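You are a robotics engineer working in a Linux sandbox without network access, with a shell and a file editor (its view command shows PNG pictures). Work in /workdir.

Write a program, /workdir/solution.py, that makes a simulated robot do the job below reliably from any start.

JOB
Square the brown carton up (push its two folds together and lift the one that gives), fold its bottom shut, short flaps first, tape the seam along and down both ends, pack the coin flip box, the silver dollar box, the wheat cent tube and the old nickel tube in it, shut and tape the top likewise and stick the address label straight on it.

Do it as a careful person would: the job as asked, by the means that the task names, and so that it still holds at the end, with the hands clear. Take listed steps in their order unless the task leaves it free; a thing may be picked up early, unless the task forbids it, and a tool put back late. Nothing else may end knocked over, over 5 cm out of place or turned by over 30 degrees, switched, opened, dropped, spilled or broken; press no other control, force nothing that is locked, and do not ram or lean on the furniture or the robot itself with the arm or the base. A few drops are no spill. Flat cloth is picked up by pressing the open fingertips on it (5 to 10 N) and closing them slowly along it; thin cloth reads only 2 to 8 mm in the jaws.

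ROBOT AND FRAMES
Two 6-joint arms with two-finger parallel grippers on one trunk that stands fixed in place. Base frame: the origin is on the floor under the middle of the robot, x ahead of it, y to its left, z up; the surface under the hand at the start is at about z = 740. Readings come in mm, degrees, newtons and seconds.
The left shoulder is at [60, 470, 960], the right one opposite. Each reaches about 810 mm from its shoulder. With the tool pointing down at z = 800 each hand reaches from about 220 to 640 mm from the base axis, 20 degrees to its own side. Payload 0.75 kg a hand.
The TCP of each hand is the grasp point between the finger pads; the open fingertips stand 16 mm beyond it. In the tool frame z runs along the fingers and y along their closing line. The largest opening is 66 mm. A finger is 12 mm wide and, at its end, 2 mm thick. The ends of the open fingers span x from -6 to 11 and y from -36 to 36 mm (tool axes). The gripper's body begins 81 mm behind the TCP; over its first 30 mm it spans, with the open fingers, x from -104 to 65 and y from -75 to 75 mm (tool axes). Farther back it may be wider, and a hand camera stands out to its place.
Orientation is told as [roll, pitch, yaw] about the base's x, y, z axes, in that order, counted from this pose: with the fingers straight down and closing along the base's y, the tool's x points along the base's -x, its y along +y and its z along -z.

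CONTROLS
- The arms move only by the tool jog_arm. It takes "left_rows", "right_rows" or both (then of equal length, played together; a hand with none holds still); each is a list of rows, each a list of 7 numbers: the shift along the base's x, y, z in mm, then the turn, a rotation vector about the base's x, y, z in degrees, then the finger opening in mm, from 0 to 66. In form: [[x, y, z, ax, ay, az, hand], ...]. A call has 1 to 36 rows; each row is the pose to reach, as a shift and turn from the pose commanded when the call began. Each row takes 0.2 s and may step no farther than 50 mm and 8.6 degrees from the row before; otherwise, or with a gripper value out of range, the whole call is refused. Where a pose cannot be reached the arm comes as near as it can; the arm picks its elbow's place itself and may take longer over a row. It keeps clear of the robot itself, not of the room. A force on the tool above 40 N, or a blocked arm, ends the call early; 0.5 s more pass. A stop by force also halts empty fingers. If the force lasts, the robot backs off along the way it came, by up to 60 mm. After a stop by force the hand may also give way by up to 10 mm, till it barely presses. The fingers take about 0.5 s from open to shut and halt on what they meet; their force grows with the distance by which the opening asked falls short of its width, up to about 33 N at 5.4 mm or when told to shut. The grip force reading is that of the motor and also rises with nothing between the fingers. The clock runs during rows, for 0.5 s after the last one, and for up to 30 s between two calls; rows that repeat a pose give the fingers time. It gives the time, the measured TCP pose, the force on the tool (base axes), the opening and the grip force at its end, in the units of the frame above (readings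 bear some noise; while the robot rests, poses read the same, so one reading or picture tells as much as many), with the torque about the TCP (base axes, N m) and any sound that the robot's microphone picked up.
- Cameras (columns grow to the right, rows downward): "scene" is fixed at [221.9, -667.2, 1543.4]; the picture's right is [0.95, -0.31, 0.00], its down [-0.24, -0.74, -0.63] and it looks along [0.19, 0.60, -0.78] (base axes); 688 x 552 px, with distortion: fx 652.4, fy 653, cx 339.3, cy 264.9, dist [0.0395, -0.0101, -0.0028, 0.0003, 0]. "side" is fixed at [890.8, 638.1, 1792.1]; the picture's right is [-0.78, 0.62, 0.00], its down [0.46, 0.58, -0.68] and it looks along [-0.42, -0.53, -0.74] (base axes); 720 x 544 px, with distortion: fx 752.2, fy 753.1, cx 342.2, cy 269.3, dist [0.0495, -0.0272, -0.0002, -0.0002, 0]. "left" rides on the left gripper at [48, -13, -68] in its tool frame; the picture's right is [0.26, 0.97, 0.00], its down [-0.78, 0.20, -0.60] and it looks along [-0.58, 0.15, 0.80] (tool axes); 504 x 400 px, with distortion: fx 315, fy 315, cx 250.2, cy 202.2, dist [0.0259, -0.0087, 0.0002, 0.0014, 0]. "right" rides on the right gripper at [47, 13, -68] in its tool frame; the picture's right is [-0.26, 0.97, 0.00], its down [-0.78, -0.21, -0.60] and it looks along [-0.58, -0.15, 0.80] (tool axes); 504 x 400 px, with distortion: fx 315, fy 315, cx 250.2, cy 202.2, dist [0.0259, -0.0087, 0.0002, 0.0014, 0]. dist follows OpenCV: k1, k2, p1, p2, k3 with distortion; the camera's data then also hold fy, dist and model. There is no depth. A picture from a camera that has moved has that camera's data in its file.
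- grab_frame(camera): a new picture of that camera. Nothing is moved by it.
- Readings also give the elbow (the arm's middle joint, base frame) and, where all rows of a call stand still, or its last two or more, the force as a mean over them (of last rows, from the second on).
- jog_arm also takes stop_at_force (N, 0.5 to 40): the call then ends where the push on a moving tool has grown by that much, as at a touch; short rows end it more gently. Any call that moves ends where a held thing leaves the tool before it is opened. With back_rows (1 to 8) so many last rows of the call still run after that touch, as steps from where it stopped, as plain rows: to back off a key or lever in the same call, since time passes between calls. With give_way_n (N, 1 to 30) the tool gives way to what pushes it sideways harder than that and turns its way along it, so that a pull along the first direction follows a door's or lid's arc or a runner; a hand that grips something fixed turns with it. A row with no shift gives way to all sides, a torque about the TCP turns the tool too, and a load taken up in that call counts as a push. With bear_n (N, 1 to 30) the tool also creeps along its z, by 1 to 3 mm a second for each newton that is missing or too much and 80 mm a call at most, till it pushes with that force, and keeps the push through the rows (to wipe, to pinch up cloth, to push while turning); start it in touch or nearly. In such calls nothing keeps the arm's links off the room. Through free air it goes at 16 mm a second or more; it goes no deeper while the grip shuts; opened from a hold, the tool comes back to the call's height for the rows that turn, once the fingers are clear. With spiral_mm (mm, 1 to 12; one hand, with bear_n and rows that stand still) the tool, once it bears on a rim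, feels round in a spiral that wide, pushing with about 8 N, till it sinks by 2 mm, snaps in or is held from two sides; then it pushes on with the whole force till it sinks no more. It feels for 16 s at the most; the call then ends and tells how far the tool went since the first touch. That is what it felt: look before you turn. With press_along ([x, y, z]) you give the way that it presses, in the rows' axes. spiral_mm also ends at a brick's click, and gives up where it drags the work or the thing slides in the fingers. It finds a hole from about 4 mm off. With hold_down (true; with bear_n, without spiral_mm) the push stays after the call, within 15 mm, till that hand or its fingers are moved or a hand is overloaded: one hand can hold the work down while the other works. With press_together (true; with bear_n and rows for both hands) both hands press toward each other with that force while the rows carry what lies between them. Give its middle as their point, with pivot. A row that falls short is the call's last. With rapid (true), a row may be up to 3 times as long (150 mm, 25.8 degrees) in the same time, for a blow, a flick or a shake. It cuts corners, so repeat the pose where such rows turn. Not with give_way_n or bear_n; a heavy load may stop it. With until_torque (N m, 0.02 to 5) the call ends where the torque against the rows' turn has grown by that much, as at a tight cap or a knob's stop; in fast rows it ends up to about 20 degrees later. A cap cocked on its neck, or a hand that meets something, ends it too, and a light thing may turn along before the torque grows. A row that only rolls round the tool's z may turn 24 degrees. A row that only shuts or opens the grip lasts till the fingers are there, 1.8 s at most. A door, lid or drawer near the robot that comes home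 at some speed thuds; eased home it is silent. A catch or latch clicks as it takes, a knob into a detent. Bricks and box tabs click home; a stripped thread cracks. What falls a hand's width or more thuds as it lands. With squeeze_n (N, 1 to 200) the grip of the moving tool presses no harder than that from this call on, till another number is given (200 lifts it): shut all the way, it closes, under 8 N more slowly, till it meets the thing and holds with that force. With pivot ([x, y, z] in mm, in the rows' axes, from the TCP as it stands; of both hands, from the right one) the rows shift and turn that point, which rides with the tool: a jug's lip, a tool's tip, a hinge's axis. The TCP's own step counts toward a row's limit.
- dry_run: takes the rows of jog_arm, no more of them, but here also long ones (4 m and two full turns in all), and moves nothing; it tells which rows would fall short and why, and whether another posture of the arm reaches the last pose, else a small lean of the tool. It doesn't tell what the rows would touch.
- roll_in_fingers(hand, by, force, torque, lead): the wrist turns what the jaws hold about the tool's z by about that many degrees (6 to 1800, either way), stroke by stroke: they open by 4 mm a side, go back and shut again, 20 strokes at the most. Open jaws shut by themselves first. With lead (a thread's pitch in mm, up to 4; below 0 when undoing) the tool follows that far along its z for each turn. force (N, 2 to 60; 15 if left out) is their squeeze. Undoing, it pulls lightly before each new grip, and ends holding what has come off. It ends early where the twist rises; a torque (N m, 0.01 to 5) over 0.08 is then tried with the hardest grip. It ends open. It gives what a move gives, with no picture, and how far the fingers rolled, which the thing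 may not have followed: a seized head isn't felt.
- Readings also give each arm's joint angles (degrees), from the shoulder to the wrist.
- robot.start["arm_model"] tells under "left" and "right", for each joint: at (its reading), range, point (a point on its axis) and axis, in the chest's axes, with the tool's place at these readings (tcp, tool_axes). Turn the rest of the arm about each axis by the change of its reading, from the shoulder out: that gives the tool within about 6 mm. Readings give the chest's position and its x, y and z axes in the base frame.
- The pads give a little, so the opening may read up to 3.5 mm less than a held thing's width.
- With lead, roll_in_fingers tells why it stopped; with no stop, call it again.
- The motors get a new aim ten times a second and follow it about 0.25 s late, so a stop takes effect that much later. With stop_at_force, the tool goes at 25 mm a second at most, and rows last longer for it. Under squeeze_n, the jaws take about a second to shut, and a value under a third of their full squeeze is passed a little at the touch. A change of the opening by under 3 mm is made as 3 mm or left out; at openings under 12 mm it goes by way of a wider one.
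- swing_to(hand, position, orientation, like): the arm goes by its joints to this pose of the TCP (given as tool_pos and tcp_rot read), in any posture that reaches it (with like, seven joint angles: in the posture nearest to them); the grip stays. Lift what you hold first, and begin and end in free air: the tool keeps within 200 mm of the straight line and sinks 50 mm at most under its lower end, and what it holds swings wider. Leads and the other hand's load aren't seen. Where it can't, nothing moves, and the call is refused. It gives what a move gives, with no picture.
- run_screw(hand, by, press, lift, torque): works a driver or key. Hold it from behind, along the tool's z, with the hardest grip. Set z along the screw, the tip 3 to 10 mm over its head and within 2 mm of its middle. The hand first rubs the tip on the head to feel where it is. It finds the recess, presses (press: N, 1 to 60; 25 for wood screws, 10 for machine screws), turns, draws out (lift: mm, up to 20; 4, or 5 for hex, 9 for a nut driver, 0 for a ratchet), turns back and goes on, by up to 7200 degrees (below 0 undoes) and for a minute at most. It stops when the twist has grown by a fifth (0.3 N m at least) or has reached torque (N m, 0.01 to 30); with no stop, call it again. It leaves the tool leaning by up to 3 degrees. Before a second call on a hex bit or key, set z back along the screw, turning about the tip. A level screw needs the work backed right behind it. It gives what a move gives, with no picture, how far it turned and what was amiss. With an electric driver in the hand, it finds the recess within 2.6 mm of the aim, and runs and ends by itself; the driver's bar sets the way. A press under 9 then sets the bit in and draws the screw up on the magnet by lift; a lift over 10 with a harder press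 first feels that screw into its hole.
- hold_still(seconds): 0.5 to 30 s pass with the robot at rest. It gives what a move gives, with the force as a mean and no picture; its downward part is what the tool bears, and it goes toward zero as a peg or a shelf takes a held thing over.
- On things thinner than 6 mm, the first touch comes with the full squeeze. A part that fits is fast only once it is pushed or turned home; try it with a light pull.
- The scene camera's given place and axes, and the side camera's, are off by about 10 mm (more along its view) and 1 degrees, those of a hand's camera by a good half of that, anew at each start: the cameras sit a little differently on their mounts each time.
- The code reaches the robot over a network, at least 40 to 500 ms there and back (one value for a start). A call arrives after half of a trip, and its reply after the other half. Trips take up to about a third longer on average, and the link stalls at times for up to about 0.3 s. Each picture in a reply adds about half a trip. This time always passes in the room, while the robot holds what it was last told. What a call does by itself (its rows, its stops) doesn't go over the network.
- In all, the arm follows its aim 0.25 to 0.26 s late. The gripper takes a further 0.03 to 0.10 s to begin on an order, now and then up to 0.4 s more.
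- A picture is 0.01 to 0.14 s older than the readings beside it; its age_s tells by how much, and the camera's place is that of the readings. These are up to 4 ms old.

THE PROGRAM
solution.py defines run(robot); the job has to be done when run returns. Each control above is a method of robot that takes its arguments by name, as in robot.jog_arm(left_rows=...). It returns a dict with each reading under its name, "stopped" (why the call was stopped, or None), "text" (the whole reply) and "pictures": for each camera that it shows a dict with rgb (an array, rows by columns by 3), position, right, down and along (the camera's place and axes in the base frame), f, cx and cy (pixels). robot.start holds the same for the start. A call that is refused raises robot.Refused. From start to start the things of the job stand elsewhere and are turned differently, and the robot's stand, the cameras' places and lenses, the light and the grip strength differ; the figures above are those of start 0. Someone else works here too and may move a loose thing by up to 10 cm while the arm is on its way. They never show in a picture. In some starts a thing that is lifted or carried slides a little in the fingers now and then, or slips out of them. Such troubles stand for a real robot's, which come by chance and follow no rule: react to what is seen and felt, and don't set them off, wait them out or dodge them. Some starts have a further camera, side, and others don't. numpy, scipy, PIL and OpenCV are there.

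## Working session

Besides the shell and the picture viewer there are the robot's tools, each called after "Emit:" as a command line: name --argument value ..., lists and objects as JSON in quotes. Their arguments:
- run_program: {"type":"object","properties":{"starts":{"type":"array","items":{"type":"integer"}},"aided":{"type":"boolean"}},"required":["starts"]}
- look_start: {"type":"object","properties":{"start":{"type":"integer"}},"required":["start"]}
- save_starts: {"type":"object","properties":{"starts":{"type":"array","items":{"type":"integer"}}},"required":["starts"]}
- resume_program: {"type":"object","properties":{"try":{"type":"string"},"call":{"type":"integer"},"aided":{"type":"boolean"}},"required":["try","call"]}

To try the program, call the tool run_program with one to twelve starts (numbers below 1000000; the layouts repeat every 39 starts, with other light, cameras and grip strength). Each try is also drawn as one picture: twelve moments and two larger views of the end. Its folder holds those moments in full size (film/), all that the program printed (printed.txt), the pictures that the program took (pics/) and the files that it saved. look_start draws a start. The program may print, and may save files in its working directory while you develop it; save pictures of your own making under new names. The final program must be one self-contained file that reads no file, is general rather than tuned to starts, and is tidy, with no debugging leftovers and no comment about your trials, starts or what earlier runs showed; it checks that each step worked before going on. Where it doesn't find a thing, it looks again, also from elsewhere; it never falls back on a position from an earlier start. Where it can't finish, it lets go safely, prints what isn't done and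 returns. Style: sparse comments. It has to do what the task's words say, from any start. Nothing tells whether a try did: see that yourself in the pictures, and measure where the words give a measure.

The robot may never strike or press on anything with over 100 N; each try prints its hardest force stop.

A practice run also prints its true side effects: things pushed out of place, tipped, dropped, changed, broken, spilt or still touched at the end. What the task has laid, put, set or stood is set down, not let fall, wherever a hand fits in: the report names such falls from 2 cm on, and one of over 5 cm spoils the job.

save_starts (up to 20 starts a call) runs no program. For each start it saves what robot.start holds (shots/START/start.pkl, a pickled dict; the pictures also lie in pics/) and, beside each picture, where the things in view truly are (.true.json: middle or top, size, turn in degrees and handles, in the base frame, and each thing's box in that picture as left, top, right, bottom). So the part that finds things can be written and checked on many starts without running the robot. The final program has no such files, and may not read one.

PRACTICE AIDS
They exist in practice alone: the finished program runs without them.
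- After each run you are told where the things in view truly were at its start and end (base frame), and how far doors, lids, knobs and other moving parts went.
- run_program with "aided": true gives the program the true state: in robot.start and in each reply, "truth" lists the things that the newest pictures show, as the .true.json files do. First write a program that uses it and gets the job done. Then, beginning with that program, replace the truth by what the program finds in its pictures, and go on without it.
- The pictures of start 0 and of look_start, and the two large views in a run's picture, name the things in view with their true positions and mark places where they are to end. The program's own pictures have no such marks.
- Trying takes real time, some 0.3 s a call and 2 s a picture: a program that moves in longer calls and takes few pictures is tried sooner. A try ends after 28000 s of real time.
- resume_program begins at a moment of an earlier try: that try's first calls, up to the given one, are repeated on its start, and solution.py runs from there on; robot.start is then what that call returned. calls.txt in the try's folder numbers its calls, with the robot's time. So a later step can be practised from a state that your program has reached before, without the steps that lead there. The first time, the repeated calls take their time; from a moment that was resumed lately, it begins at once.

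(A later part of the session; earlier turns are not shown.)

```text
truly, at the end (base frame, mm): brown carton middle [369.0, -207.0, 790.0], turned 127.0 degrees; address label middle [412.0, -173.0, 840.0], turned -143.0 degrees; red tape gun middle [457.0, -447.0, 769.0], turned 11.0 degrees; goods board middle [376.0, 316.0, 744.0], turned 66.0 degrees; brown carton left top flap middle [475.0, -218.0, 834.0], turned to 90.0 degrees (shut 90.0, open 0.0); brown carton front top flap middle [400.0, -183.0, 838.0], turned to 90.3 degrees (shut 90.0, open 0.0); brown carton left wall middle [498.0, -248.0, 790.0], turned to 89.6 degrees (shut 90.0, open 0.0); label feeder middle [612.0, 240.0, 777.0], turned -109.0 degrees
truly, parts that move: brown carton left bottom flap turns from 90 (shut) to 0 (open) degrees: 0 at the start, -2.9 to 155 on the way, 89.7 at the end; brown carton front bottom flap turns from 90 (shut) to 0 (open) degrees: 0 at the start, -1.7 to 90.4 on the way, 90 at the end; brown carton left wall turns from 90 (shut) to 0 (open) degrees: 2 at the start, 2 to 135 on the way, 89.6 at the end; brown carton left top flap turns from 90 (shut) to 0 (open) degrees: 0 at the start, -1.4 to 139.7 on the way, 90 at the end; brown carton back bottom flap turns from 90 (shut) to 0 (open) degrees: 0 at the start, -1.7 to 90.4 on the way, 90 at the end; brown carton front top flap turns from 90 (shut) to 0 (open) degrees: 0 at the start, 0 to 90.4 on the way, 90.3 at the end; brown carton back wall turns from 90 (shut) to 0 (open) degrees: 178 at the start, 45 to 178 on the way, 90.4 at the end; brown carton right bottom flap turns from 90 (shut) to 0 (open) degrees: -0 at the start, -1.4 to 154.7 on the way, 89.7 at the end

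start 328: the program ran to its end; ended at 760 s after 294 calls; force stops 2, the hardest at 46 N; side effects: none; picture: runs/123_start328/film.png
truly, at the start (base frame, mm): brown carton middle [502.0, -216.0, 742.0], turned -89.0 degrees; coin flip box middle [338.0, 143.0, 768.0], turned 119.0 degrees; brown carton inside top [460.0, -216.0, 818.0], turned -89.0 degrees; silver dollar box middle [418.0, 187.0, 761.0], turned 119.0 degrees; wheat cent tube middle [445.0, 37.0, 762.0], turned 119.0 degrees; old nickel tube middle [416.0, 90.0, 762.0], turned 119.0 degrees; address label middle [609.0, 70.0, 815.0], turned -56.0 degrees; brown carton left bottom flap middle [420.0, -181.0, 748.0], turned to 0.0 degrees (shut 90.0, open 0.0); brown carton front bottom flap middle [416.0, -217.0, 742.0], turned to 0.0 degrees (shut 90.0, open 0.0); brown carton left wall middle [502.0, -181.0, 748.0], turned to 2.0 degrees (shut 90.0, open 0.0); brown carton back bottom flap middle [417.0, -366.0, 751.0], turned to 0.0 degrees (shut 90.0, open 0.0); brown carton left top flap middle [584.0, -180.0, 748.0], turned to 0.0 degrees (shut 90.0, open 0.0); brown carton back wall middle [504.0, -366.0, 751.0], turned to 178.0 degrees (shut 90.0, open 0.0); brown carton front top flap middle [589.0, -215.0, 742.0], turned to 0.0 degrees (shut 90.0, open 0.0); brown carton right bottom flap middle [422.0, -401.0, 744.0], turned to -0.0 degrees (shut 90.0, open 0.0); goods board middle [406.0, 109.0, 744.0], turned 119.0 degrees
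truly, at the end (base frame, mm): brown carton middle [512.0, -122.0, 863.0], turned 124.0 degrees; coin flip box middle [337.0, 147.0, 768.0], turned 119.0 degrees; brown carton inside top [448.0, -165.0, 906.0], turned 124.0 degrees; silver dollar box middle [417.0, 192.0, 761.0], turned 119.0 degrees; wheat cent tube middle [440.0, 53.0, 762.0], turned 114.0 degrees; old nickel tube middle [416.0, 95.0, 762.0], turned 119.0 degrees; address label middle [609.0, 70.0, 815.0], turned -56.0 degrees; brown carton back bottom flap middle [384.0, -205.0, 950.0], turned to 1.4 degrees (shut 90.0, open 0.0); brown carton left bottom flap middle [490.0, -225.0, 917.0], turned to 76.1 degrees (shut 90.0, open 0.0); red tape gun middle [515.0, -572.0, 769.0], turned 11.0 degrees; brown carton left wall middle [510.0, -257.0, 864.0], turned to 88.7 degrees (shut 90.0, open 0.0); brown carton back wall middle [383.0, -206.0, 864.0], turned to 91.3 degrees (shut 90.0, open 0.0); brown carton left top flap middle [510.0, -257.0, 781.0], turned to 0.4 degrees (shut 90.0, open 0.0); brown carton back top flap middle [382.0, -206.0, 778.0], turned to -1.1 degrees (shut 90.0, open 0.0); brown carton front bottom flap middle [512.0, -122.0, 950.0], turned to -0.0 degrees (shut 90.0, open 0.0); brown carton right bottom flap middle [405.0, -102.0, 918.0], turned to 74.7 degrees (shut 90.0, open 0.0)
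truly, parts that move: brown carton left bottom flap turns from 90 (shut) to 0 (open) degrees: 0 at the start, -2.1 to 135.6 on the way, 76.1 at the end; brown carton front bottom flap turns from 90 (shut) to 0 (open) degrees: 0 at the start, 0 to 0.1 on the way, -0 at the end; brown carton left wall turns from 90 (shut) to 0 (open) degrees: 2 at the start, 2 to 135 on the way, 88.7 at the end; brown carton back bottom flap turns from 90 (shut) to 0 (open) degrees: 0 at the start, -1.7 to 14.4 on the way, 1.4 at the end; brown carton left top flap turns from 90 (shut) to 0 (open) degrees: 0 at the start, 0 to 0.4 on the way, 0.4 at the end; brown carton back wall turns from 90 (shut) to 0 (open) degrees: 178 at the start, 45 to 178 on the way, 91.3 at the end; brown carton front top flap turns from 90 (shut) to 0 (open) degrees: 0 at the start, 0 to 8.9 on the way, 7.7 at the end; brown carton right bottom flap turns from 90 (shut) to 0 (open) degrees: -0 at the start, -0.9 to 134.4 on the way, 74.7 at the end
Stopped, as stopped in row 7 (right hand): the force on the tool passed its limit at 40 N (the readings are from after the stop); the commanded pose is now the measured one. Not done: shutting and taping the bottom, turning the carton over, packing the goods, shutting and taping the top, sticking the label on, clearing the hands

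start 329: the program ran to its end; ended at 1175 s after 536 calls; force stops 0; side effects: none; picture: runs/123_start329/film.png
truly, at the start (base frame, mm): brown carton middle [370.0, -188.0, 742.0], turned -102.0 degrees; coin flip box middle [408.0, 92.0, 768.0], turned -85.0 degrees; brown carton inside top [329.0, -179.0, 818.0], turned -102.0 degrees; silver dollar box middle [317.0, 84.0, 761.0], turned -85.0 degrees; wheat cent tube middle [352.0, 231.0, 762.0], turned -85.0 degrees; old nickel tube middle [358.0, 171.0, 762.0], turned -85.0 degrees; address label middle [527.0, 124.0, 815.0], turned -119.0 degrees; brown carton left wall middle [377.0, -154.0, 748.0], turned to 2.0 degrees (shut 90.0, open 0.0); goods board middle [359.0, 150.0, 744.0], turned -85.0 degrees; brown carton left bottom flap middle [297.0, -136.0, 748.0], turned to 0.0 degrees (shut 90.0, open 0.0); brown carton left top flap middle [458.0, -172.0, 748.0], turned to 0.0 degrees (shut 90.0, open 0.0); brown carton front bottom flap middle [286.0, -170.0, 742.0], turned to 0.0 degrees (shut 90.0, open 0.0); brown carton front top flap middle [454.0, -207.0, 742.0], turned to 0.0 degrees (shut 90.0, open 0.0); brown carton back wall middle [338.0, -335.0, 751.0], turned to 178.0 degrees (shut 90.0, open 0.0); carton leaflet middle [628.0, -232.0, 873.0], turned -102.0 degrees; brown carton back bottom flap middle [253.0, -316.0, 751.0], turned to 0.0 degrees (shut 90.0, open 0.0)
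truly, at the end (base frame, mm): brown carton middle [294.0, -248.0, 790.0], turned 117.0 degrees; address label middle [343.0, -226.0, 840.0], turned -153.0 degrees; red tape gun middle [398.0, -584.0, 769.0], turned 13.0 degrees; brown carton left top flap middle [397.0, -281.0, 834.0], turned to 90.0 degrees (shut 90.0, open 0.0); brown carton left wall middle [413.0, -315.0, 790.0], turned to 90.9 degrees (shut 90.0, open 0.0); brown carton front top flap middle [328.0, -231.0, 838.0], turned to 90.3 degrees (shut 90.0, open 0.0); brown carton back top flap middle [399.0, -199.0, 838.0], turned to 90.1 degrees (shut 90.0, open 0.0); brown carton right top flap middle [330.0, -149.0, 834.0], turned to 90.0 degrees (shut 90.0, open 0.0); brown carton back wall middle [433.0, -182.0, 790.0], turned to 89.1 degrees (shut 90.0, open 0.0)
truly, parts that move: brown carton left wall turns from 90 (shut) to 0 (open) degrees: 2 at the start, 2 to 135 on the way, 90.9 at the end; brown carton left bottom flap turns from 90 (shut) to 0 (open) degrees: 0 at the start, -1.8 to 152.2 on the way, 89.7 at the end; brown carton left top flap turns from 90 (shut) to 0 (open) degrees: 0 at the start, -2.5 to 139.3 on the way, 90 at the end; brown carton front bottom flap turns from 90 (shut) to 0 (open) degrees: 0 at the start, -0.8 to 90.3 on the way, 90 at the end; brown carton front top flap turns from 90 (shut) to 0 (open) degrees: 0 at the start, -0.9 to 90.4 on the way, 90.3 at the end; brown carton back wall turns from 90 (shut) to 0 (open) degrees: 178 at the start, 45 to 178 on the way, 89.1 at the end; brown carton back bottom flap turns from 90 (shut) to 0 (open) degrees: 0 at the start, -6.2 to 90.3 on the way, 90 at the end; brown carton back top flap turns from 90 (shut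) to 0 (open) degrees: 0 at the start, -3.4 to 90.3 on the way, 90.1 at the end

start 330: the program ran to its end; ended at 1316 s after 609 calls; force stops 0; side effects: none; picture: runs/123_start330/film.png
truly, at the start (base frame, mm): brown carton middle [473.0, -27.0, 742.0], turned -82.0 degrees; coin flip box middle [462.0, 298.0, 768.0], turned 2.0 degrees; brown carton inside top [431.0, -33.0, 818.0], turned -82.0 degrees; silver dollar box middle [465.0, 206.0, 761.0], turned 2.0 degrees; wheat cent tube middle [319.0, 250.0, 762.0], turned 2.0 degrees; old nickel tube middle [379.0, 252.0, 762.0], turned 2.0 degrees; address label middle [595.0, 234.0, 815.0], turned -95.0 degrees; brown carton left bottom flap middle [386.0, -4.0, 748.0], turned to 0.0 degrees (shut 90.0, open 0.0); brown carton front bottom flap middle [387.0, -40.0, 742.0], turned to 0.0 degrees (shut 90.0, open 0.0); goods board middle [401.0, 252.0, 744.0], turned 2.0 degrees; brown carton back bottom flap middle [409.0, -188.0, 751.0], turned to 0.0 degrees (shut 90.0, open 0.0); brown carton left wall middle [467.0, 7.0, 748.0], turned to 2.0 degrees (shut 90.0, open 0.0); brown carton back wall middle [494.0, -176.0, 751.0], turned to 178.0 degrees (shut 90.0, open 0.0); label feeder middle [621.0, 231.0, 777.0], turned -95.0 degrees; brown carton left top flap middle [549.0, 19.0, 748.0], turned to 0.0 degrees (shut 90.0, open 0.0); brown carton front top flap middle [558.0, -15.0, 742.0], turned to 0.0 degrees (shut 90.0, open 0.0)
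truly, at the end (base frame, mm): brown carton middle [386.0, -215.0, 790.0], turned 126.0 degrees; address label middle [427.0, -183.0, 840.0], turned -144.0 degrees; red tape gun middle [486.0, -398.0, 769.0], turned 31.0 degrees; brown carton left top flap middle [491.0, -229.0, 834.0], turned to 90.0 degrees (shut 90.0, open 0.0); brown carton front top flap middle [417.0, -193.0, 838.0], turned to 90.3 degrees (shut 90.0, open 0.0); goods board middle [401.0, 252.0, 744.0], turned 2.0 degrees; brown carton left wall middle [513.0, -260.0, 790.0], turned to 89.4 degrees (shut 90.0, open 0.0); label feeder middle [621.0, 231.0, 777.0], turned -95.0 degrees
truly, parts that move: brown carton left bottom flap turns from 90 (shut) to 0 (open) degrees: 0 at the start, -3 to 153.9 on the way, 89.7 at the end; brown carton front bottom flap turns from 90 (shut) to 0 (open) degrees: 0 at the start, 0 to 90.3 on the way, 90 at the end; brown carton back bottom flap turns from 90 (shut) to 0 (open) degrees: 0 at the start, -2 to 90.3 on the way, 90 at the end; brown carton left wall turns from 90 (shut) to 0 (open) degrees: 2 at the start, 2 to 135 on the way, 89.4 at the end; brown carton back wall turns from 90 (shut) to 0 (open) degrees: 178 at the start, 45 to 178 on the way, 90.6 at the end; brown carton left top flap turns from 90 (shut) to 0 (open) degrees: 0 at the start, -1.6 to 139.7 on the way, 90 at the end; brown carton front top flap turns from 90 (shut) to 0 (open) degrees: 0 at the start, -1.3 to 90.4 on the way, 90.3 at the end; brown carton back top flap turns from 90 (shut) to 0 (open) degrees: 0 at the start, -3.7 to 90.3 on the way, 90.1 at the end

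start 331: the program ran to its end; ended at 1290 s after 602 calls; force stops 0; side effects: none; picture: runs/123_start331/film.png
truly, at the start (base frame, mm): brown carton middle [430.0, -134.0, 742.0], turned -114.0 degrees; coin flip box middle [309.0, 228.0, 768.0], turned 96.0 degrees; brown carton inside top [391.0, -117.0, 818.0], turned -114.0 degrees; silver dollar box middle [400.0, 238.0, 761.0], turned 96.0 degrees; wheat cent tube middle [368.0, 90.0, 762.0], turned 96.0 degrees; old nickel tube middle [361.0, 150.0, 762.0], turned 96.0 degrees; address label middle [576.0, 163.0, 815.0], turned -98.0 degrees; goods board middle [359.0, 171.0, 744.0], turned 96.0 degrees; label feeder middle [601.0, 159.0, 777.0], turned -98.0 degrees; brown carton back bottom flap middle [290.0, -235.0, 751.0], turned to 0.0 degrees (shut 90.0, open 0.0); brown carton front bottom flap middle [351.0, -99.0, 742.0], turned to 0.0 degrees (shut 90.0, open 0.0); brown carton left bottom flap middle [369.0, -68.0, 748.0], turned to 0.0 degrees (shut 90.0, open 0.0); brown carton back wall middle [369.0, -271.0, 751.0], turned to 178.0 degrees (shut 90.0, open 0.0); brown carton left wall middle [444.0, -102.0, 748.0], turned to 2.0 degrees (shut 90.0, open 0.0); brown carton right bottom flap middle [279.0, -269.0, 744.0], turned to -0.0 degrees (shut 90.0, open 0.0); brown carton right wall middle [354.0, -303.0, 744.0], turned to 2.0 degrees (shut 90.0, open 0.0)
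truly, at the end (base frame, mm): brown carton middle [365.0, -204.0, 790.0], turned 128.0 degrees; address label middle [407.0, -174.0, 840.0], turned -142.0 degrees; red tape gun middle [445.0, -535.0, 769.0], turned 20.0 degrees; brown carton left top flap middle [471.0, -215.0, 834.0], turned to 90.0 degrees (shut 90.0, open 0.0); brown carton front top flap middle [396.0, -181.0, 838.0], turned to 90.3 degrees (shut 90.0, open 0.0); brown carton left wall middle [495.0, -245.0, 790.0], turned to 89.9 degrees (shut 90.0, open 0.0)
truly, parts that move: brown carton back bottom flap turns from 90 (shut) to 0 (open) degrees: 0 at the start, -1.6 to 90.8 on the way, 90 at the end; brown carton front bottom flap turns from 90 (shut) to 0 (open) degrees: 0 at the start, -1.8 to 90.7 on the way, 90 at the end; brown carton left bottom flap turns from 90 (shut) to 0 (open) degrees: 0 at the start, 0 to 153.7 on the way, 89.7 at the end; brown carton back wall turns from 90 (shut) to 0 (open) degrees: 178 at the start, 45 to 178 on the way, 90.1 at the end; brown carton left wall turns from 90 (shut) to 0 (open) degrees: 2 at the start, 2 to 135 on the way, 89.9 at the end; brown carton right bottom flap turns from 90 (shut) to 0 (open) degrees: -0 at the start, -1.3 to 153.7 on the way, 89.7 at the end; brown carton right wall turns from 90 (shut) to 0 (open) degrees: 2 at the start, 2 to 135 on the way, 89.9 at the end; brown carton back top flap turns from 90 (shut) to 0 (open) degrees: 0 at the start, -3.8 to 90.4 on the way, 90.1 at the end

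start 332: the program ran to its end; ended at 1397 s after 689 calls; force stops 0; side effects: none; picture: runs/123_start332/film.png
truly, at the start (base frame, mm): brown carton middle [447.0, -16.0, 742.0], turned -120.0 degrees; coin flip box middle [314.0, 232.0, 768.0], turned -172.0 degrees; brown carton inside top [410.0, 5.0, 818.0], turned -120.0 degrees; silver dollar box middle [301.0, 324.0, 761.0], turned -172.0 degrees; wheat cent tube middle [450.0, 296.0, 762.0], turned -172.0 degrees; old nickel tube middle [391.0, 288.0, 762.0], turned -172.0 degrees; address label middle [548.0, 247.0, 815.0], turned -81.0 degrees; goods board middle [369.0, 285.0, 744.0], turned -172.0 degrees; label feeder middle [574.0, 251.0, 777.0], turned -81.0 degrees; brown carton back bottom flap middle [297.0, -103.0, 751.0], turned to 0.0 degrees (shut 90.0, open 0.0); brown carton front bottom flap middle [372.0, 27.0, 742.0], turned to 0.0 degrees (shut 90.0, open 0.0); brown carton back wall middle [373.0, -146.0, 751.0], turned to 178.0 degrees (shut 90.0, open 0.0); brown carton left bottom flap middle [392.0, 56.0, 748.0], turned to 0.0 degrees (shut 90.0, open 0.0); brown carton left wall middle [464.0, 15.0, 748.0], turned to 2.0 degrees (shut 90.0, open 0.0); brown carton back top flap middle [448.0, -189.0, 751.0], turned to 0.0 degrees (shut 90.0, open 0.0); brown carton right top flap middle [427.0, -217.0, 744.0], turned to -0.0 degrees (shut 90.0, open 0.0)
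truly, at the end (base frame, mm): brown carton middle [364.0, -193.0, 790.0], turned 128.0 degrees; address label middle [404.0, -159.0, 840.0], turned -142.0 degrees; red tape gun middle [444.0, -425.0, 769.0], turned 21.0 degrees; goods board middle [369.0, 285.0, 744.0], turned -172.0 degrees; brown carton left top flap middle [469.0, -204.0, 834.0], turned to 90.0 degrees (shut 90.0, open 0.0); label feeder middle [574.0, 251.0, 777.0], turned -81.0 degrees; brown carton front top flap middle [394.0, -170.0, 838.0], turned to 90.3 degrees (shut 90.0, open 0.0); brown carton left wall middle [493.0, -234.0, 790.0], turned to 89.5 degrees (shut 90.0, open 0.0)
truly, parts that move: brown carton back bottom flap turns from 90 (shut) to 0 (open) degrees: 0 at the start, -1.7 to 90.3 on the way, 90 at the end; brown carton front bottom flap turns from 90 (shut) to 0 (open) degrees: 0 at the start, -1.9 to 90.3 on the way, 90 at the end; brown carton back wall turns from 90 (shut) to 0 (open) degrees: 178 at the start, 45 to 178 on the way, 90.5 at the end; brown carton left bottom flap turns from 90 (shut) to 0 (open) degrees: 0 at the start, -2.2 to 154.3 on the way, 89.7 at the end; brown carton left wall turns from 90 (shut) to 0 (open) degrees: 2 at the start, 2 to 135 on the way, 89.5 at the end; brown carton back top flap turns from 90 (shut) to 0 (open) degrees: 0 at the start, -4.5 to 90.4 on the way, 90.1 at the end; brown carton right top flap turns from 90 (shut) to 0 (open) degrees: -0 at the start, -0 to 139.7 on the way, 90 at the end; brown carton front top flap turns from 90 (shut) to 0 (open) degrees: 0 at the start, -2.4 to 90.4 on the way, 90.3 at the end

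start 333: the program ran to its end; ended at 1559 s after 625 calls; force stops 0; side effects: none; picture: runs/123_start333/film.png
truly, at the start (base frame, mm): brown carton middle [522.0, -142.0, 742.0], turned -108.0 degrees; coin flip box middle [524.0, 223.0, 768.0], turned -74.0 degrees; brown carton inside top [482.0, -129.0, 818.0], turned -108.0 degrees; silver dollar box middle [435.0, 197.0, 761.0], turned -74.0 degrees; wheat cent tube middle [441.0, 348.0, 762.0], turned -74.0 degrees; old nickel tube middle [458.0, 291.0, 762.0], turned -74.0 degrees; address label middle [674.0, 196.0, 815.0], turned -83.0 degrees; brown carton front bottom flap middle [439.0, -115.0, 742.0], turned to 0.0 degrees (shut 90.0, open 0.0); brown carton left bottom flap middle [454.0, -83.0, 748.0], turned to 0.0 degrees (shut 90.0, open 0.0); goods board middle [464.0, 270.0, 744.0], turned -74.0 degrees; brown carton back bottom flap middle [393.0, -258.0, 751.0], turned to 0.0 degrees (shut 90.0, open 0.0); brown carton left wall middle [532.0, -109.0, 748.0], turned to 2.0 degrees (shut 90.0, open 0.0); brown carton back wall middle [476.0, -285.0, 751.0], turned to 178.0 degrees (shut 90.0, open 0.0)
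truly, at the end (base frame, mm): brown carton middle [385.0, -197.0, 790.0], turned 127.0 degrees; coin flip box middle [471.0, -132.0, 763.0], turned -143.0 degrees; silver dollar box middle [473.0, -132.0, 796.0], turned -143.0 degrees; old nickel tube middle [504.0, -173.0, 761.0], turned -53.0 degrees; address label middle [674.0, 196.0, 815.0], turned -83.0 degrees; brown carton front top flap middle [409.0, -179.0, 861.0], turned to 53.2 degrees (shut 90.0, open 0.0); goods board middle [464.0, 270.0, 744.0], turned -74.0 degrees; brown carton left top flap middle [490.0, -209.0, 836.0], turned to 87.6 degrees (shut 90.0, open 0.0); brown carton left wall middle [514.0, -239.0, 790.0], turned to 89.5 degrees (shut 90.0, open 0.0); red tape gun middle [702.0, -475.0, 789.0], turned 168.0 degrees
truly, parts that move: brown carton front bottom flap turns from 90 (shut) to 0 (open) degrees: 0 at the start, 0 to 90.3 on the way, 90 at the end; brown carton left bottom flap turns from 90 (shut) to 0 (open) degrees: 0 at the start, -3.1 to 156.2 on the way, 89.7 at the end; brown carton back bottom flap turns from 90 (shut) to 0 (open) degrees: 0 at the start, -2 to 90.3 on the way, 90 at the end; brown carton left wall turns from 90 (shut) to 0 (open) degrees: 2 at the start, 2 to 135 on the way, 89.5 at the end; brown carton back wall turns from 90 (shut) to 0 (open) degrees: 178 at the start, 45 to 178 on the way, 90.5 at the end; brown carton back top flap turns from 90 (shut) to 0 (open) degrees: 0 at the start, -3.4 to 90.4 on the way, 53.2 at the end; brown carton right bottom flap turns from 90 (shut) to 0 (open) degrees: -0 at the start, -0.8 to 155.5 on the way, 89.7 at the end; brown carton right wall turns from 90 (shut) to 0 (open) degrees: 2 at the start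, 2 to 135 on the way, 89.5 at the end
Stopped, as the gun is not to be seen. Not done: shutting and taping the top, sticking the label on, clearing the hands

start 334: the program ran to its end; ended at 1238 s after 564 calls; force stops 0; side effects: none; picture: runs/123_start334/film.png
truly, at the start (base frame, mm): brown carton middle [432.0, -71.0, 742.0], turned -91.0 degrees; coin flip box middle [382.0, 232.0, 768.0], turned -88.0 degrees; brown carton inside top [390.0, -70.0, 818.0], turned -91.0 degrees; silver dollar box middle [290.0, 229.0, 761.0], turned -88.0 degrees; wheat cent tube middle [334.0, 374.0, 762.0], turned -88.0 degrees; old nickel tube middle [336.0, 314.0, 762.0], turned -88.0 degrees; address label middle [572.0, 190.0, 815.0], turned -110.0 degrees; brown carton left bottom flap middle [350.0, -34.0, 748.0], turned to 0.0 degrees (shut 90.0, open 0.0); brown carton front bottom flap middle [346.0, -69.0, 742.0], turned to 0.1 degrees (shut 90.0, open 0.0); goods board middle [336.0, 292.0, 744.0], turned -88.0 degrees; brown carton left wall middle [433.0, -36.0, 748.0], turned to 2.0 degrees (shut 90.0, open 0.0); brown carton back bottom flap middle [343.0, -219.0, 751.0], turned to 0.0 degrees (shut 90.0, open 0.0); brown carton left top flap middle [515.0, -38.0, 748.0], turned to 0.0 degrees (shut 90.0, open 0.0); brown carton back wall middle [429.0, -221.0, 751.0], turned to 178.0 degrees (shut 90.0, open 0.0); brown carton front top flap middle [518.0, -73.0, 742.0], turned to 0.1 degrees (shut 90.0, open 0.0); label feeder middle [597.0, 181.0, 777.0], turned -110.0 degrees
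truly, at the end (base frame, mm): brown carton middle [382.0, -205.0, 790.0], turned 125.0 degrees; address label middle [429.0, -175.0, 840.0], turned -144.0 degrees; red tape gun middle [447.0, -440.0, 769.0], turned 20.0 degrees; goods board middle [336.0, 292.0, 744.0], turned -88.0 degrees; brown carton left top flap middle [489.0, -222.0, 834.0], turned to 90.0 degrees (shut 90.0, open 0.0); brown carton front top flap middle [414.0, -183.0, 838.0], turned to 90.3 degrees (shut 90.0, open 0.0); brown carton left wall middle [510.0, -253.0, 790.0], turned to 90.9 degrees (shut 90.0, open 0.0)
truly, parts that move: brown carton left bottom flap turns from 90 (shut) to 0 (open) degrees: 0 at the start, 0 to 153 on the way, 89.7 at the end; brown carton front bottom flap turns from 90 (shut) to 0 (open) degrees: 0.1 at the start, 0.1 to 90.3 on the way, 90 at the end; brown carton left wall turns from 90 (shut) to 0 (open) degrees: 2 at the start, 2 to 135 on the way, 90.9 at the end; brown carton back bottom flap turns from 90 (shut) to 0 (open) degrees: 0 at the start, -1.8 to 90.3 on the way, 90 at the end; brown carton left top flap turns from 90 (shut) to 0 (open) degrees: 0 at the start, -0.2 to 138.7 on the way, 90 at the end; brown carton back wall turns from 90 (shut) to 0 (open) degrees: 178 at the start, 45 to 178 on the way, 89.1 at the end; brown carton front top flap turns from 90 (shut) to 0 (open) degrees: 0.1 at the start, -0.3 to 90.3 on the way, 90.3 at the end; brown carton back top flap turns from 90 (shut) to 0 (open) degrees: 0 at the start, -2.1 to 90.3 on the way, 90.1 at the end

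start 335: the program ran to its end; ended at 1348 s after 616 calls; force stops 0; side effects: none; picture: runs/123_start335/film.png
truly, at the start (base frame, mm): brown carton middle [499.0, -215.0, 742.0], turned -107.0 degrees; coin flip box middle [446.0, 106.0, 768.0], turned -105.0 degrees; brown carton inside top [459.0, -203.0, 818.0], turned -107.0 degrees; silver dollar box middle [357.0, 130.0, 761.0], turned -105.0 degrees; wheat cent tube middle [442.0, 257.0, 762.0], turned -105.0 degrees; old nickel tube middle [426.0, 199.0, 762.0], turned -105.0 degrees; address label middle [623.0, 37.0, 815.0], turned -90.0 degrees; brown carton front bottom flap middle [417.0, -190.0, 742.0], turned to 0.0 degrees (shut 90.0, open 0.0); brown carton left bottom flap middle [430.0, -157.0, 748.0], turned to 0.0 degrees (shut 90.0, open 0.0); brown carton back bottom flap middle [374.0, -333.0, 751.0], turned to 0.0 degrees (shut 90.0, open 0.0); goods board middle [420.0, 178.0, 744.0], turned -105.0 degrees; brown carton left wall middle [509.0, -181.0, 748.0], turned to 2.0 degrees (shut 90.0, open 0.0); brown carton right bottom flap middle [367.0, -368.0, 744.0], turned to -0.0 degrees (shut 90.0, open 0.0); brown carton back wall middle [456.0, -358.0, 751.0], turned to 178.0 degrees (shut 90.0, open 0.0); brown carton right wall middle [446.0, -392.0, 744.0], turned to 2.0 degrees (shut 90.0, open 0.0); brown carton left top flap middle [588.0, -205.0, 748.0], turned to 0.0 degrees (shut 90.0, open 0.0)
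truly, at the end (base frame, mm): brown carton middle [371.0, -206.0, 790.0], turned 127.0 degrees; address label middle [413.0, -172.0, 840.0], turned -143.0 degrees; red tape gun middle [472.0, -573.0, 769.0], turned 10.0 degrees; brown carton left top flap middle [476.0, -219.0, 834.0], turned to 90.0 degrees (shut 90.0, open 0.0); brown carton front top flap middle [402.0, -184.0, 838.0], turned to 90.3 degrees (shut 90.0, open 0.0); brown carton left wall middle [499.0, -249.0, 790.0], turned to 88.8 degrees (shut 90.0, open 0.0); goods board middle [420.0, 178.0, 744.0], turned -105.0 degrees
truly, parts that move: brown carton front bottom flap turns from 90 (shut) to 0 (open) degrees: 0 at the start, -2.5 to 90.3 on the way, 90 at the end; brown carton left bottom flap turns from 90 (shut) to 0 (open) degrees: 0 at the start, -2.4 to 155.4 on the way, 89.7 at the end; brown carton back bottom flap turns from 90 (shut) to 0 (open) degrees: 0 at the start, -1.7 to 90.4 on the way, 90 at the end; brown carton left wall turns from 90 (shut) to 0 (open) degrees: 2 at the start, 2 to 135 on the way, 88.8 at the end; brown carton right bottom flap turns from 90 (shut) to 0 (open) degrees: -0 at the start, -1.7 to 154.3 on the way, 89.7 at the end; brown carton back wall turns from 90 (shut) to 0 (open) degrees: 178 at the start, 45 to 178 on the way, 91.2 at the end; brown carton right wall turns from 90 (shut) to 0 (open) degrees: 2 at the start, 2 to 135 on the way, 88.8 at the end; brown carton left top flap turns from 90 (shut) to 0 (open) degrees: 0 at the start, -2.6 to 139.7 on the way, 90 at the end
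```

```bash
cd /workdir && sed -n 1,440p src/g_job.py
```

```text
# ---------------------------------------------------------------- the job

class Job(Finder):
    def __init__(self, robot):
        super().__init__(robot)
        self.place = self.gun_home = None
        self.taken = {}  # for each arm: what it holds, the way to put that back, and its weight
        self.style = None  # of the left hand's grasp on a good
        self.twist = 0  # of the label in the fingers
        self.doubts = []

    def approach(self, arm, way):
        """Goes through free air to a pose, and has its opening on arrival."""
        self.travel(arm, way)
        self.move(arm, way._replace(push=NONE))

    def lift(self, *arms, by=80):
        self.move_both({arm: [shifted(arm.way, by * Z, push=NONE)] for arm in arms})

    def back_off(self, *arms):
        """Takes the hands off whatever they touch, and brings the commands back in step with the arms."""
        for arm in arms or self.arms:
            if arm.idle:
                continue
            with suppress(Failed):
                if not len(arm.held):
                    self.grip(arm, max(arm.width, min(OPEN, arm.opening + 14)), squeeze_n=200)
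            for away in (60 * Z - 30 * arm.way.R[:, 2], 50 * Z, -40 * arm.way.R[:, 2]):
                with suppress(Failed):
                    self.move(arm, shifted(arm.way, away, push=NONE))
                    break
            with suppress(Failed):
                self.swing(arm, arm.goal)
            arm.idle = not len(arm.held)
        for arm in arms or self.arms:
            with suppress(Failed):
                if arm.idle and not len(arm.held):
                    self.park(arm)
                    self.grip(arm, OPEN)
                    arm.idle = True

    def attempt(self, step, *arguments, tries=3, arms=(), then=None):
        """Tries a step until it comes off; after a failure the arms back off, and then something else may be done."""
        for count in range(1, tries + 1):
            try:
                if count > 1 and then:
                    then()
                return step(*arguments)
            except Failed as trouble:
                say('  TROUBLE', step.__name__, trouble)
                if count == tries:
                    raise
                self.back_off(*arms)

    def hold(self, arm, name, way, balls, weight):
        arm.held, arm.grasped = balls, arm.opening
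        self.taken[arm] = name, way, weight
        self.things.pop(name, None)

    def set_down(self, arm, pose=None, way=None):
        """Sets what a hand holds down with a pose, or where it was taken from."""
        name, back, weight = self.taken[arm]
        if name == 'gun':
            return self.lay_gun()
        way = way or back
        self.travel(arm, shifted(way, 90 * Z))
        self.move(arm, shifted(way, 22 * Z, width=0, push=weight), rest=0)
        self.move(arm, shifted(way, Z, width=0), step=8, rest=2)
        arm.held = NOTHING
        if name in self.places:
            self.put(name, self.places[name] if pose is None else pose)
        self.grip(arm, way.width)
        self.lift(arm, by=95)

    def let_go(self):
        self.back_off()
        for arm in self.arms:
            with suppress(Failed):
                if len(arm.held):
                    self.set_down(arm)
                self.park(arm)

    def pinch(self, arm, ways):
        """Takes hold of a flap, which the first half of the ways keeps clear of."""
        clear, near = ways[:len(ways) // 2], ways[len(ways) // 2:]
        self.approach(arm, clear[0])
        if clear[1:]:
            self.move(arm, *clear[1:])
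        self.settle(arm)
        try:
            self.move(arm, *near, step=15)
        except Failed:
            self.move(arm, *clear[::-1])
            raise
        if not 1.2 < self.grip(arm, 0) < 6:
            self.move(arm, *ways[::-1])
            raise Failed('the flap is not between the fingers')

    # ------------------------------------------------------------ squaring

    def slide_sheet(self):
        """Draws the flat carton under the right fingertips to where both hands reach its folds."""
        for _ in range(4):
            pose = self.places['carton']
            shift = level(self.squaring_place(pose, self.place)[0] - pose)
            if not shift.any():
                return
            point = level(pose, TABLE + 12) + 50 * heading(pose[2])
            ways = dragging_ways(point, shift, azimuth_of(point - self.right.shoulder), 8)
            self.approach(self.right, ways[0])
            if self.sleeve[3]:
                self.move(self.right, *ways[1:], step=12)
                self.sleeve[:2] += shift[:2]
                self.see_carton()
                continue
            if self.still_there('carton', self.right):
                self.move(self.right, *ways[1:], step=12)
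                self.locate('carton')
            self.note_flat()

    def beside_folds(self, lean, up, press=0):
        pose = self.places['carton']
        return {arm: [touch(level(pose, TABLE + up) + out * heading(pose[2]), R, 0, -press * Z, leading_tip(R))]
                for arm, out, R in ((self.left, -195, leaning(*lean)), (self.right, 199, leaning(pose[2] + 180, 20)))}

    def buckle(self, lean, up):
        """Pushes the folds together, the right fingertip so far up; tells where the crease is that the right fold rose about."""
        left, right, pose = self.left, self.right, self.places['carton']
        a = heading(pose[2])
        self.move_both(self.beside_folds(lean, 4), step=8)
        self.move_both(self.beside_folds(lean, 3, 6), rest=2)
        z0 = right.tip[2]
        fold = level(pose, right.tip[2] + up) + 185 * a
        self.move(right, *[touch(fold + out * a + over * Z, right.way.R, 0, -push * a)
                           for out, over, push in ((12, 2, 0), (4, 0, 0), (-12, 0, 2))], step=5)
        say('  buckle', np.round(vec(*lean) - (pose[2], 0, 0)), up, 'real %.1f' % (right.tip[2] - z0), end=' ')
        crease = right.tip - 150 * a - 5 * Z
        runs = opening_ways(left.way.p + left.way.R @ leading_tip(left.way.R), crease, pose[2], lean)
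        self.move_both({arm: run[:6] for arm, run in zip(self.arms, runs)}, step=10)
        say('  opened', right.tip - crease, left.tip - (left.way.p + left.way.R @ leading_tip(left.way.R)))
        if norm(right.pose[0] - right.way.p) < 20:
            return crease
        self.move_both({left: [runs[0][0]._replace(push=-8 * Z)], right: [shifted(runs[1][0], 3 * Z, push=-2 * a)]}, step=12)

    def open_sheet(self):
        """Pushes the two folds together until the right one rises, and lifts that one on."""
        if self.sleeve[3] < 25:
            self.slide_sheet()
        lean = self.squaring(self.places['carton'])[0]
        for arm, ways in self.beside_folds(lean, 90).items():
            self.approach(arm, ways[0])
        if not self.sleeve[3]:
            self.expect('carton', *self.arms)
        self.move_both(self.beside_folds(lean, 20))
        for up in (4, 3, 5):
            crease = self.buckle(lean, up)
            if crease is not None:
                break
        else:
            raise Failed('neither fold gives')
        azimuth = self.places['carton'][2]
        runs = opening_ways(self.left.tip, crease, azimuth, lean)
        self.move_both({arm: run[6:14] for arm, run in zip(self.arms, runs)}, step=12, rest=5)
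        self.move_both({arm: run[14:] for arm, run in zip(self.arms, runs)}, step=12)
        self.sleeve = np.r_[(crease - 110 * heading(azimuth))[:2], azimuth, 90]
        self.see_carton()

    def carry_by_flap(self, reach, carry):
        self.park(self.left)
        self.pinch(self.right, reach)
        self.move(self.right, *carry[:-1], step=15, turn=4)
        self.move(self.right, carry[-1], step=8)
        self.grip(self.right, 40)
        self.lift(self.right)

    def stand_up(self):
        box = upright_flaps(self.place, UPSIDE_DOWN)
        self.carry_by_flap(*standing_ways(self.sleeve, box, self.standing_up(self.sleeve, self.place)[0]))
        self.see_box(box.sheared(180 - self.sleeve[3]))

    def square_up(self):
        def go_on():
            if not self.box and self.sleeve[3] < 70:
                self.open_sheet()
                if self.sleeve[3] < 70:
                    raise Failed('the carton does not stay square')
            if not self.box:
                self.stand_up()

        self.place = self.work_place()[0]
        self.note_flat()
        self.attempt(go_on, tries=7, then=lambda: self.see_carton(stands=self.sleeve[3] >= 70))

    # ------------------------------------------------------------ closing

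    def carry_box(self, ways, *arguments):
        """Clasps the carton where it stands, and ends those ways at the work place."""
        runs = self.clasping(ways(self.box, *arguments), ways(upright_flaps(self.place, self.box.height), *arguments))
        for arm, run in runs.items():
            self.approach(arm, run[0])
        self.move_both({arm: run[1:2] for arm, run in runs.items()})
        self.move_both({arm: run[2:] for arm, run in runs.items()}, step=9)
        self.move_both({arm: [arm.way._replace(width=OPEN)] for arm in self.arms}, rest=2)

    def shift_box(self):
        """Brings the carton back to the work place if it stands too far from it; one with no flap down cannot be clasped."""
        if not self.out_of_place():
            return
        if self.box.height > UPRIGHT and max(self.box.pose[4:]) < 42:
            self.carry_by_flap(*self.lifting(self.box, self.place))
        else:
            self.carry_box(sliding_ways)
        self.see_box(Box(np.r_[self.place, self.box.pose[3:]], self.box.height))

    def drag_box(self):
        """Draws the taped carton back to the work place under the right fingertips, if it stands far from it."""
        for _ in range(3):
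            shift = level(self.place - self.box.pose[:3])
            if norm(shift) < 30:
                return
            point = self.box.at(0, 0, 2) - 25 * unit(shift)
            ways = dragging_ways(point, shift, azimuth_of(point - self.right.shoulder), 14)
            self.approach(self.right, ways[0])
            self.move(self.right, *ways[1:], step=12)
            self.see_box(Box(self.box.pose + np.r_[shift, [0] * 5], self.box.height), taped=True)

    def bent(self, flap, angle):
        """The carton as it should be with one flap at a new angle."""
        pose = self.box.pose.copy()
        pose[4 + ('left', 'right', 'near', 'far').index(flap)] = angle
        return Box(pose, self.box.height)

    def fold_short_flap(self, name):
        """A skewed carton would jam the flap, so the left hand first holds it while the right one sets it square."""
        left, right, box = self.left, self.right, self.box
        skewed = name == 'right' and box.height > UPRIGHT and abs(box.shear - 90) > 3.5
        hold = [shifted(way, 10 * Z) for way in near_flap_ways(box)[0]]
        if skewed:
            self.pinch(left, hold)
        self.pinch(right, short_fold_ways(box, getattr(box, name))[0])
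        if skewed:
            self.box = box = box.sheared(90)
            self.move(right, short_fold_ways(box, box.right)[0][1]._replace(width=0), step=6, turn=3)
            self.move(left, hold[1], hold[1], *hold[::-1])
        self.move(right, *short_fold_ways(box, getattr(box, name))[1], step=12)
        self.see_box(self.bent(name, 70))

    def crease_short_flap(self, name):
        straddle, squeeze, release = crease_ways(self.box, getattr(self.box, name))
        self.approach(self.right, straddle[0])
        self.move(self.right, *straddle[1:], step=15)
        with suppress(Failed):
            self.move(self.right, *squeeze, rest=20, squeeze_n=12)
        self.move(self.right, *release, step=15, squeeze_n=200)
        self.see_box(self.bent(name, 90))

    def out_of_place(self):
        off = self.box.pose[:3] - self.place
        planned = min(self.closing_eases(upright_flaps(self.place, self.box.height)))
        return norm(off * (1, 1, 2)) > 10 and min(self.closing_eases(self.box)) < min(0.3, planned - 0.1)

    def shut_short_flaps(self):
        for _ in range(7):
            self.shift_box()
            name = 'right' if self.box.right.angle < max(42, self.box.left.angle) else 'left'
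            angle = getattr(self.box, name).angle
            if angle > 74:
                return
            (self.fold_short_flap if angle < 42 else self.crease_short_flap)(name)
        if min(self.box.pose[4:6]) < 45:
            raise Failed('the short flaps do not stay down')

    def shut_long_flaps(self):
        """Ends with the left hand holding both long flaps down."""
        self.shift_box()
        left, right, box = self.left, self.right, self.box
        pinch, bend, meet, release, press = near_flap_ways(box)
        self.park(right)
        self.pinch(left, pinch)
        self.move(left, *bend, rest=2)
        self.approach(right, meet[0])
        self.move(right, *meet[1:], rest=2)
        self.move(left, *release)
        self.move(right, *press, rest=2)
        pinch, bend = far_flap_ways(box)
        self.pinch(left, pinch)
        self.move(left, *bend, rest=2)
        self.lift(right, by=100)
        self.grip(right, OPEN)
        self.see_box(shut(box), [right])
        if min(self.box.pose[6:]) < 72:
            raise Failed('a long flap stands open')

    def hold_seam(self):
        self.shift_box()
        hold = far_flap_ways(self.box)[1][-1]
        self.approach(self.left, shifted(hold, 70 * Z))
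        self.move(self.left, shifted(hold, 10 * Z, push=NONE), hold, step=15, rest=2)

    def look_again(self):
        self.see_box(self.box)

    # ------------------------------------------------------------ taping

    def take_gun(self):
        right, face = self.right, self.places['gun'][3]
        carry = CARRIES[face]
        self.approach(right, shifted(self.gun_ways(self.places['gun'], carry)[0], 130 * Z))
        moved = not self.still_there('gun', right)
        if self.gun_home is None or moved and 'gun' not in self.fallen:
            self.gun_home = self.places['gun']
        if moved:
            raise Failed('the tape gun has been moved')
        way, lifting = self.gun_ways(self.places['gun'], carry)
        self.move(right, shifted(way, 50 * Z), way, rest=2)
        self.settle(right)
        if abs(self.grip(right, 0, squeeze_n=11) - 22.5) > 4:
            self.move(right, way, shifted(way, 130 * Z), squeeze_n=200)
            raise Failed('the tape gun is not between the fingers')
        self.hold(right, 'gun', way, gun_balls(gun_grip(vec(carry.along, carry.dip))) * (1, face, 1, 1), GUN_WEIGHT)
        self.move(right, *lifting[:-1], step=12, rest=2)
        self.grip(right, 0, squeeze_n=carry.squeeze)
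        self.move(right, lifting[-1]._replace(push=GUN_WEIGHT), step=15, rest=0)
        self.travel(right, carry.posture)

    def lay_gun(self):
        right, carry = self.right, CARRIES[self.places['gun'][3]]
        way, lifting = self.gun_ways(self.gun_home, carry, carry.turn)
        self.travel(right, carry.posture)
        self.travel(right, lifting[-1])
        self.move(right, *lifting[-2::-1], step=15, rest=2)
        right.held = NOTHING
        self.put('gun', self.gun_home)
        self.move(right, way, way, way, shifted(way, 130 * Z), rest=2, squeeze_n=200)

    def put_gun_back(self):
        """Lays the gun where it belongs, from the hand or from wherever it has fallen."""
        right, home = self.right, self.gun_home
        if 'gun' not in self.things and not len(right.held):
            self.fallen.add('gun')
            self.places['gun'] = np.r_[right.pose[0][:2], home[2:]]
            self.locate('gun')
        for _ in range(3):
            if len(right.held):
                self.lay_gun()
                self.still_there('gun', right)
            off = self.places['gun'] - home
            if norm(off[:2]) < 25 and abs(wrap(off[2])) < 18 and not off[3]:
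                return self.fallen.discard('gun')
            self.fallen.add('gun')
            self.take_gun()
        self.lay_gun()

    def run_tape(self, grip, first_strip):
        """Tells whether the strip was heard to run unbroken from end to end."""
        def roll(ways, feeling=NONE):
            """Later ways are shifted by as much as the roller, at the end of these, is off along the way that it feels."""
            self.move(right, *[shifted(way, shift) for way in ways], step=6, turn=3, rest=3)
            (p, R), roller = right.pose, (ROLLER - grip.p) @ grip.R
            say('  heard', self.heard.count('rip'), self.heard.count('snap'), (p + R @ roller - right.way.p - right.way.R @ roller) @ about(2, box.azimuth), end=' ')
            shift[:] += np.clip((p + R @ roller - right.way.p - right.way.R @ roller) @ feeling, -10, 10) * feeling

        left, right, box, shift = self.left, self.right, self.box, np.zeros(3)
        start, press, climb, first, second, down, cut, away = self.taping(box, grip)
        self.move(right, *start, rest=2)
        self.heard = ''
        roll(press, box.along)
        roll(climb, Z)
        roll(first)
        if first_strip and self.heard.count('rip') < 3:
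            raise Failed('the tape does not take')
        self.move(left, *self.side_hold(box, left.way), step=12, rest=2)
        shift[:2] = 0
        roll(second, box.along)
        roll(down)
        unbroken = 'snap' not in self.heard
        roll(cut)
        self.move(right, *away, step=18)
        return unbroken

    def present_gun(self):
        """Fetches the gun to the right end of the seam, and tells how it sits in the hand."""
        if 'gun' not in self.things or self.places['gun'][3] < 0:
            self.put_gun_back()
        self.take_gun()
        self.approach(self.right, tape_ways(self.box, DIPPED)[0][0])
        found = self.see_gun()
        if found.match < 22 or not (-25 < found.pose[0] < 12 and abs(found.pose[1] - GUN_DIP) < 12):
            raise Failed('the tape gun sits askew in the fingers')
        return gun_grip(found.pose)

    def tape(self, first_strip):
        """Lays a strip over the seam that the left hand holds, and tells whether it ran unbroken."""
        left, right = self.arms
        grip = self.attempt(self.present_gun, tries=6, arms=[right])
        try:
            unbroken = self.run_tape(grip, first_strip)
        except Failed as trouble:
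            say('  TROUBLE', trouble)
            unbroken = False
            self.back_off(right)
        self.move(left, left.way._replace(push=NONE), shifted(left.way, 60 * Z + 20 * self.box.along, width=OPEN, push=NONE))
        left.idle = True
        try:
            self.attempt(self.put_gun_back, tries=5, arms=[right])
        except Failed:
            if len(right.held):
                raise
            self.back_off(right)
            self.doubts.append('the tape gun may not be back in its place')
        return unbroken

    def close(self):
        """Shuts the flaps and tapes them, over again where the tape has gaps."""
        self.attempt(self.shut_short_flaps, tries=4, then=self.look_again)
        held = False
        for _ in range(5):
            self.attempt(self.hold_seam if held else self.shut_long_flaps, tries=4, then=self.look_again)
            unbroken = self.tape(not held)
            shares = self.tape_shares() if held or self.heard.count('rip') >= 3 else (0, 0, 0)
            if (unbroken or held) and min(shares) > 0.7 and shares[1] > 0.9:
                return
            if shares[1] <= 0.5:
                self.see_box(shut(self.box))
            held = min(self.box.pose[6:]) > 72
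        if not held:
            raise Failed('the tape does not hold the flaps')
        self.doubts.append('the tape may have gaps')

    def flip(self):
        if self.quarters == 2:
            return
        if self.quarters == 0:
            self.drag_box()
        self.carry_box(flip_ways, self.quarters)
        self.see_roll()
        if self.quarters != 2:
            raise Failed('the carton has not turned over')

    def turn_over(self):
```

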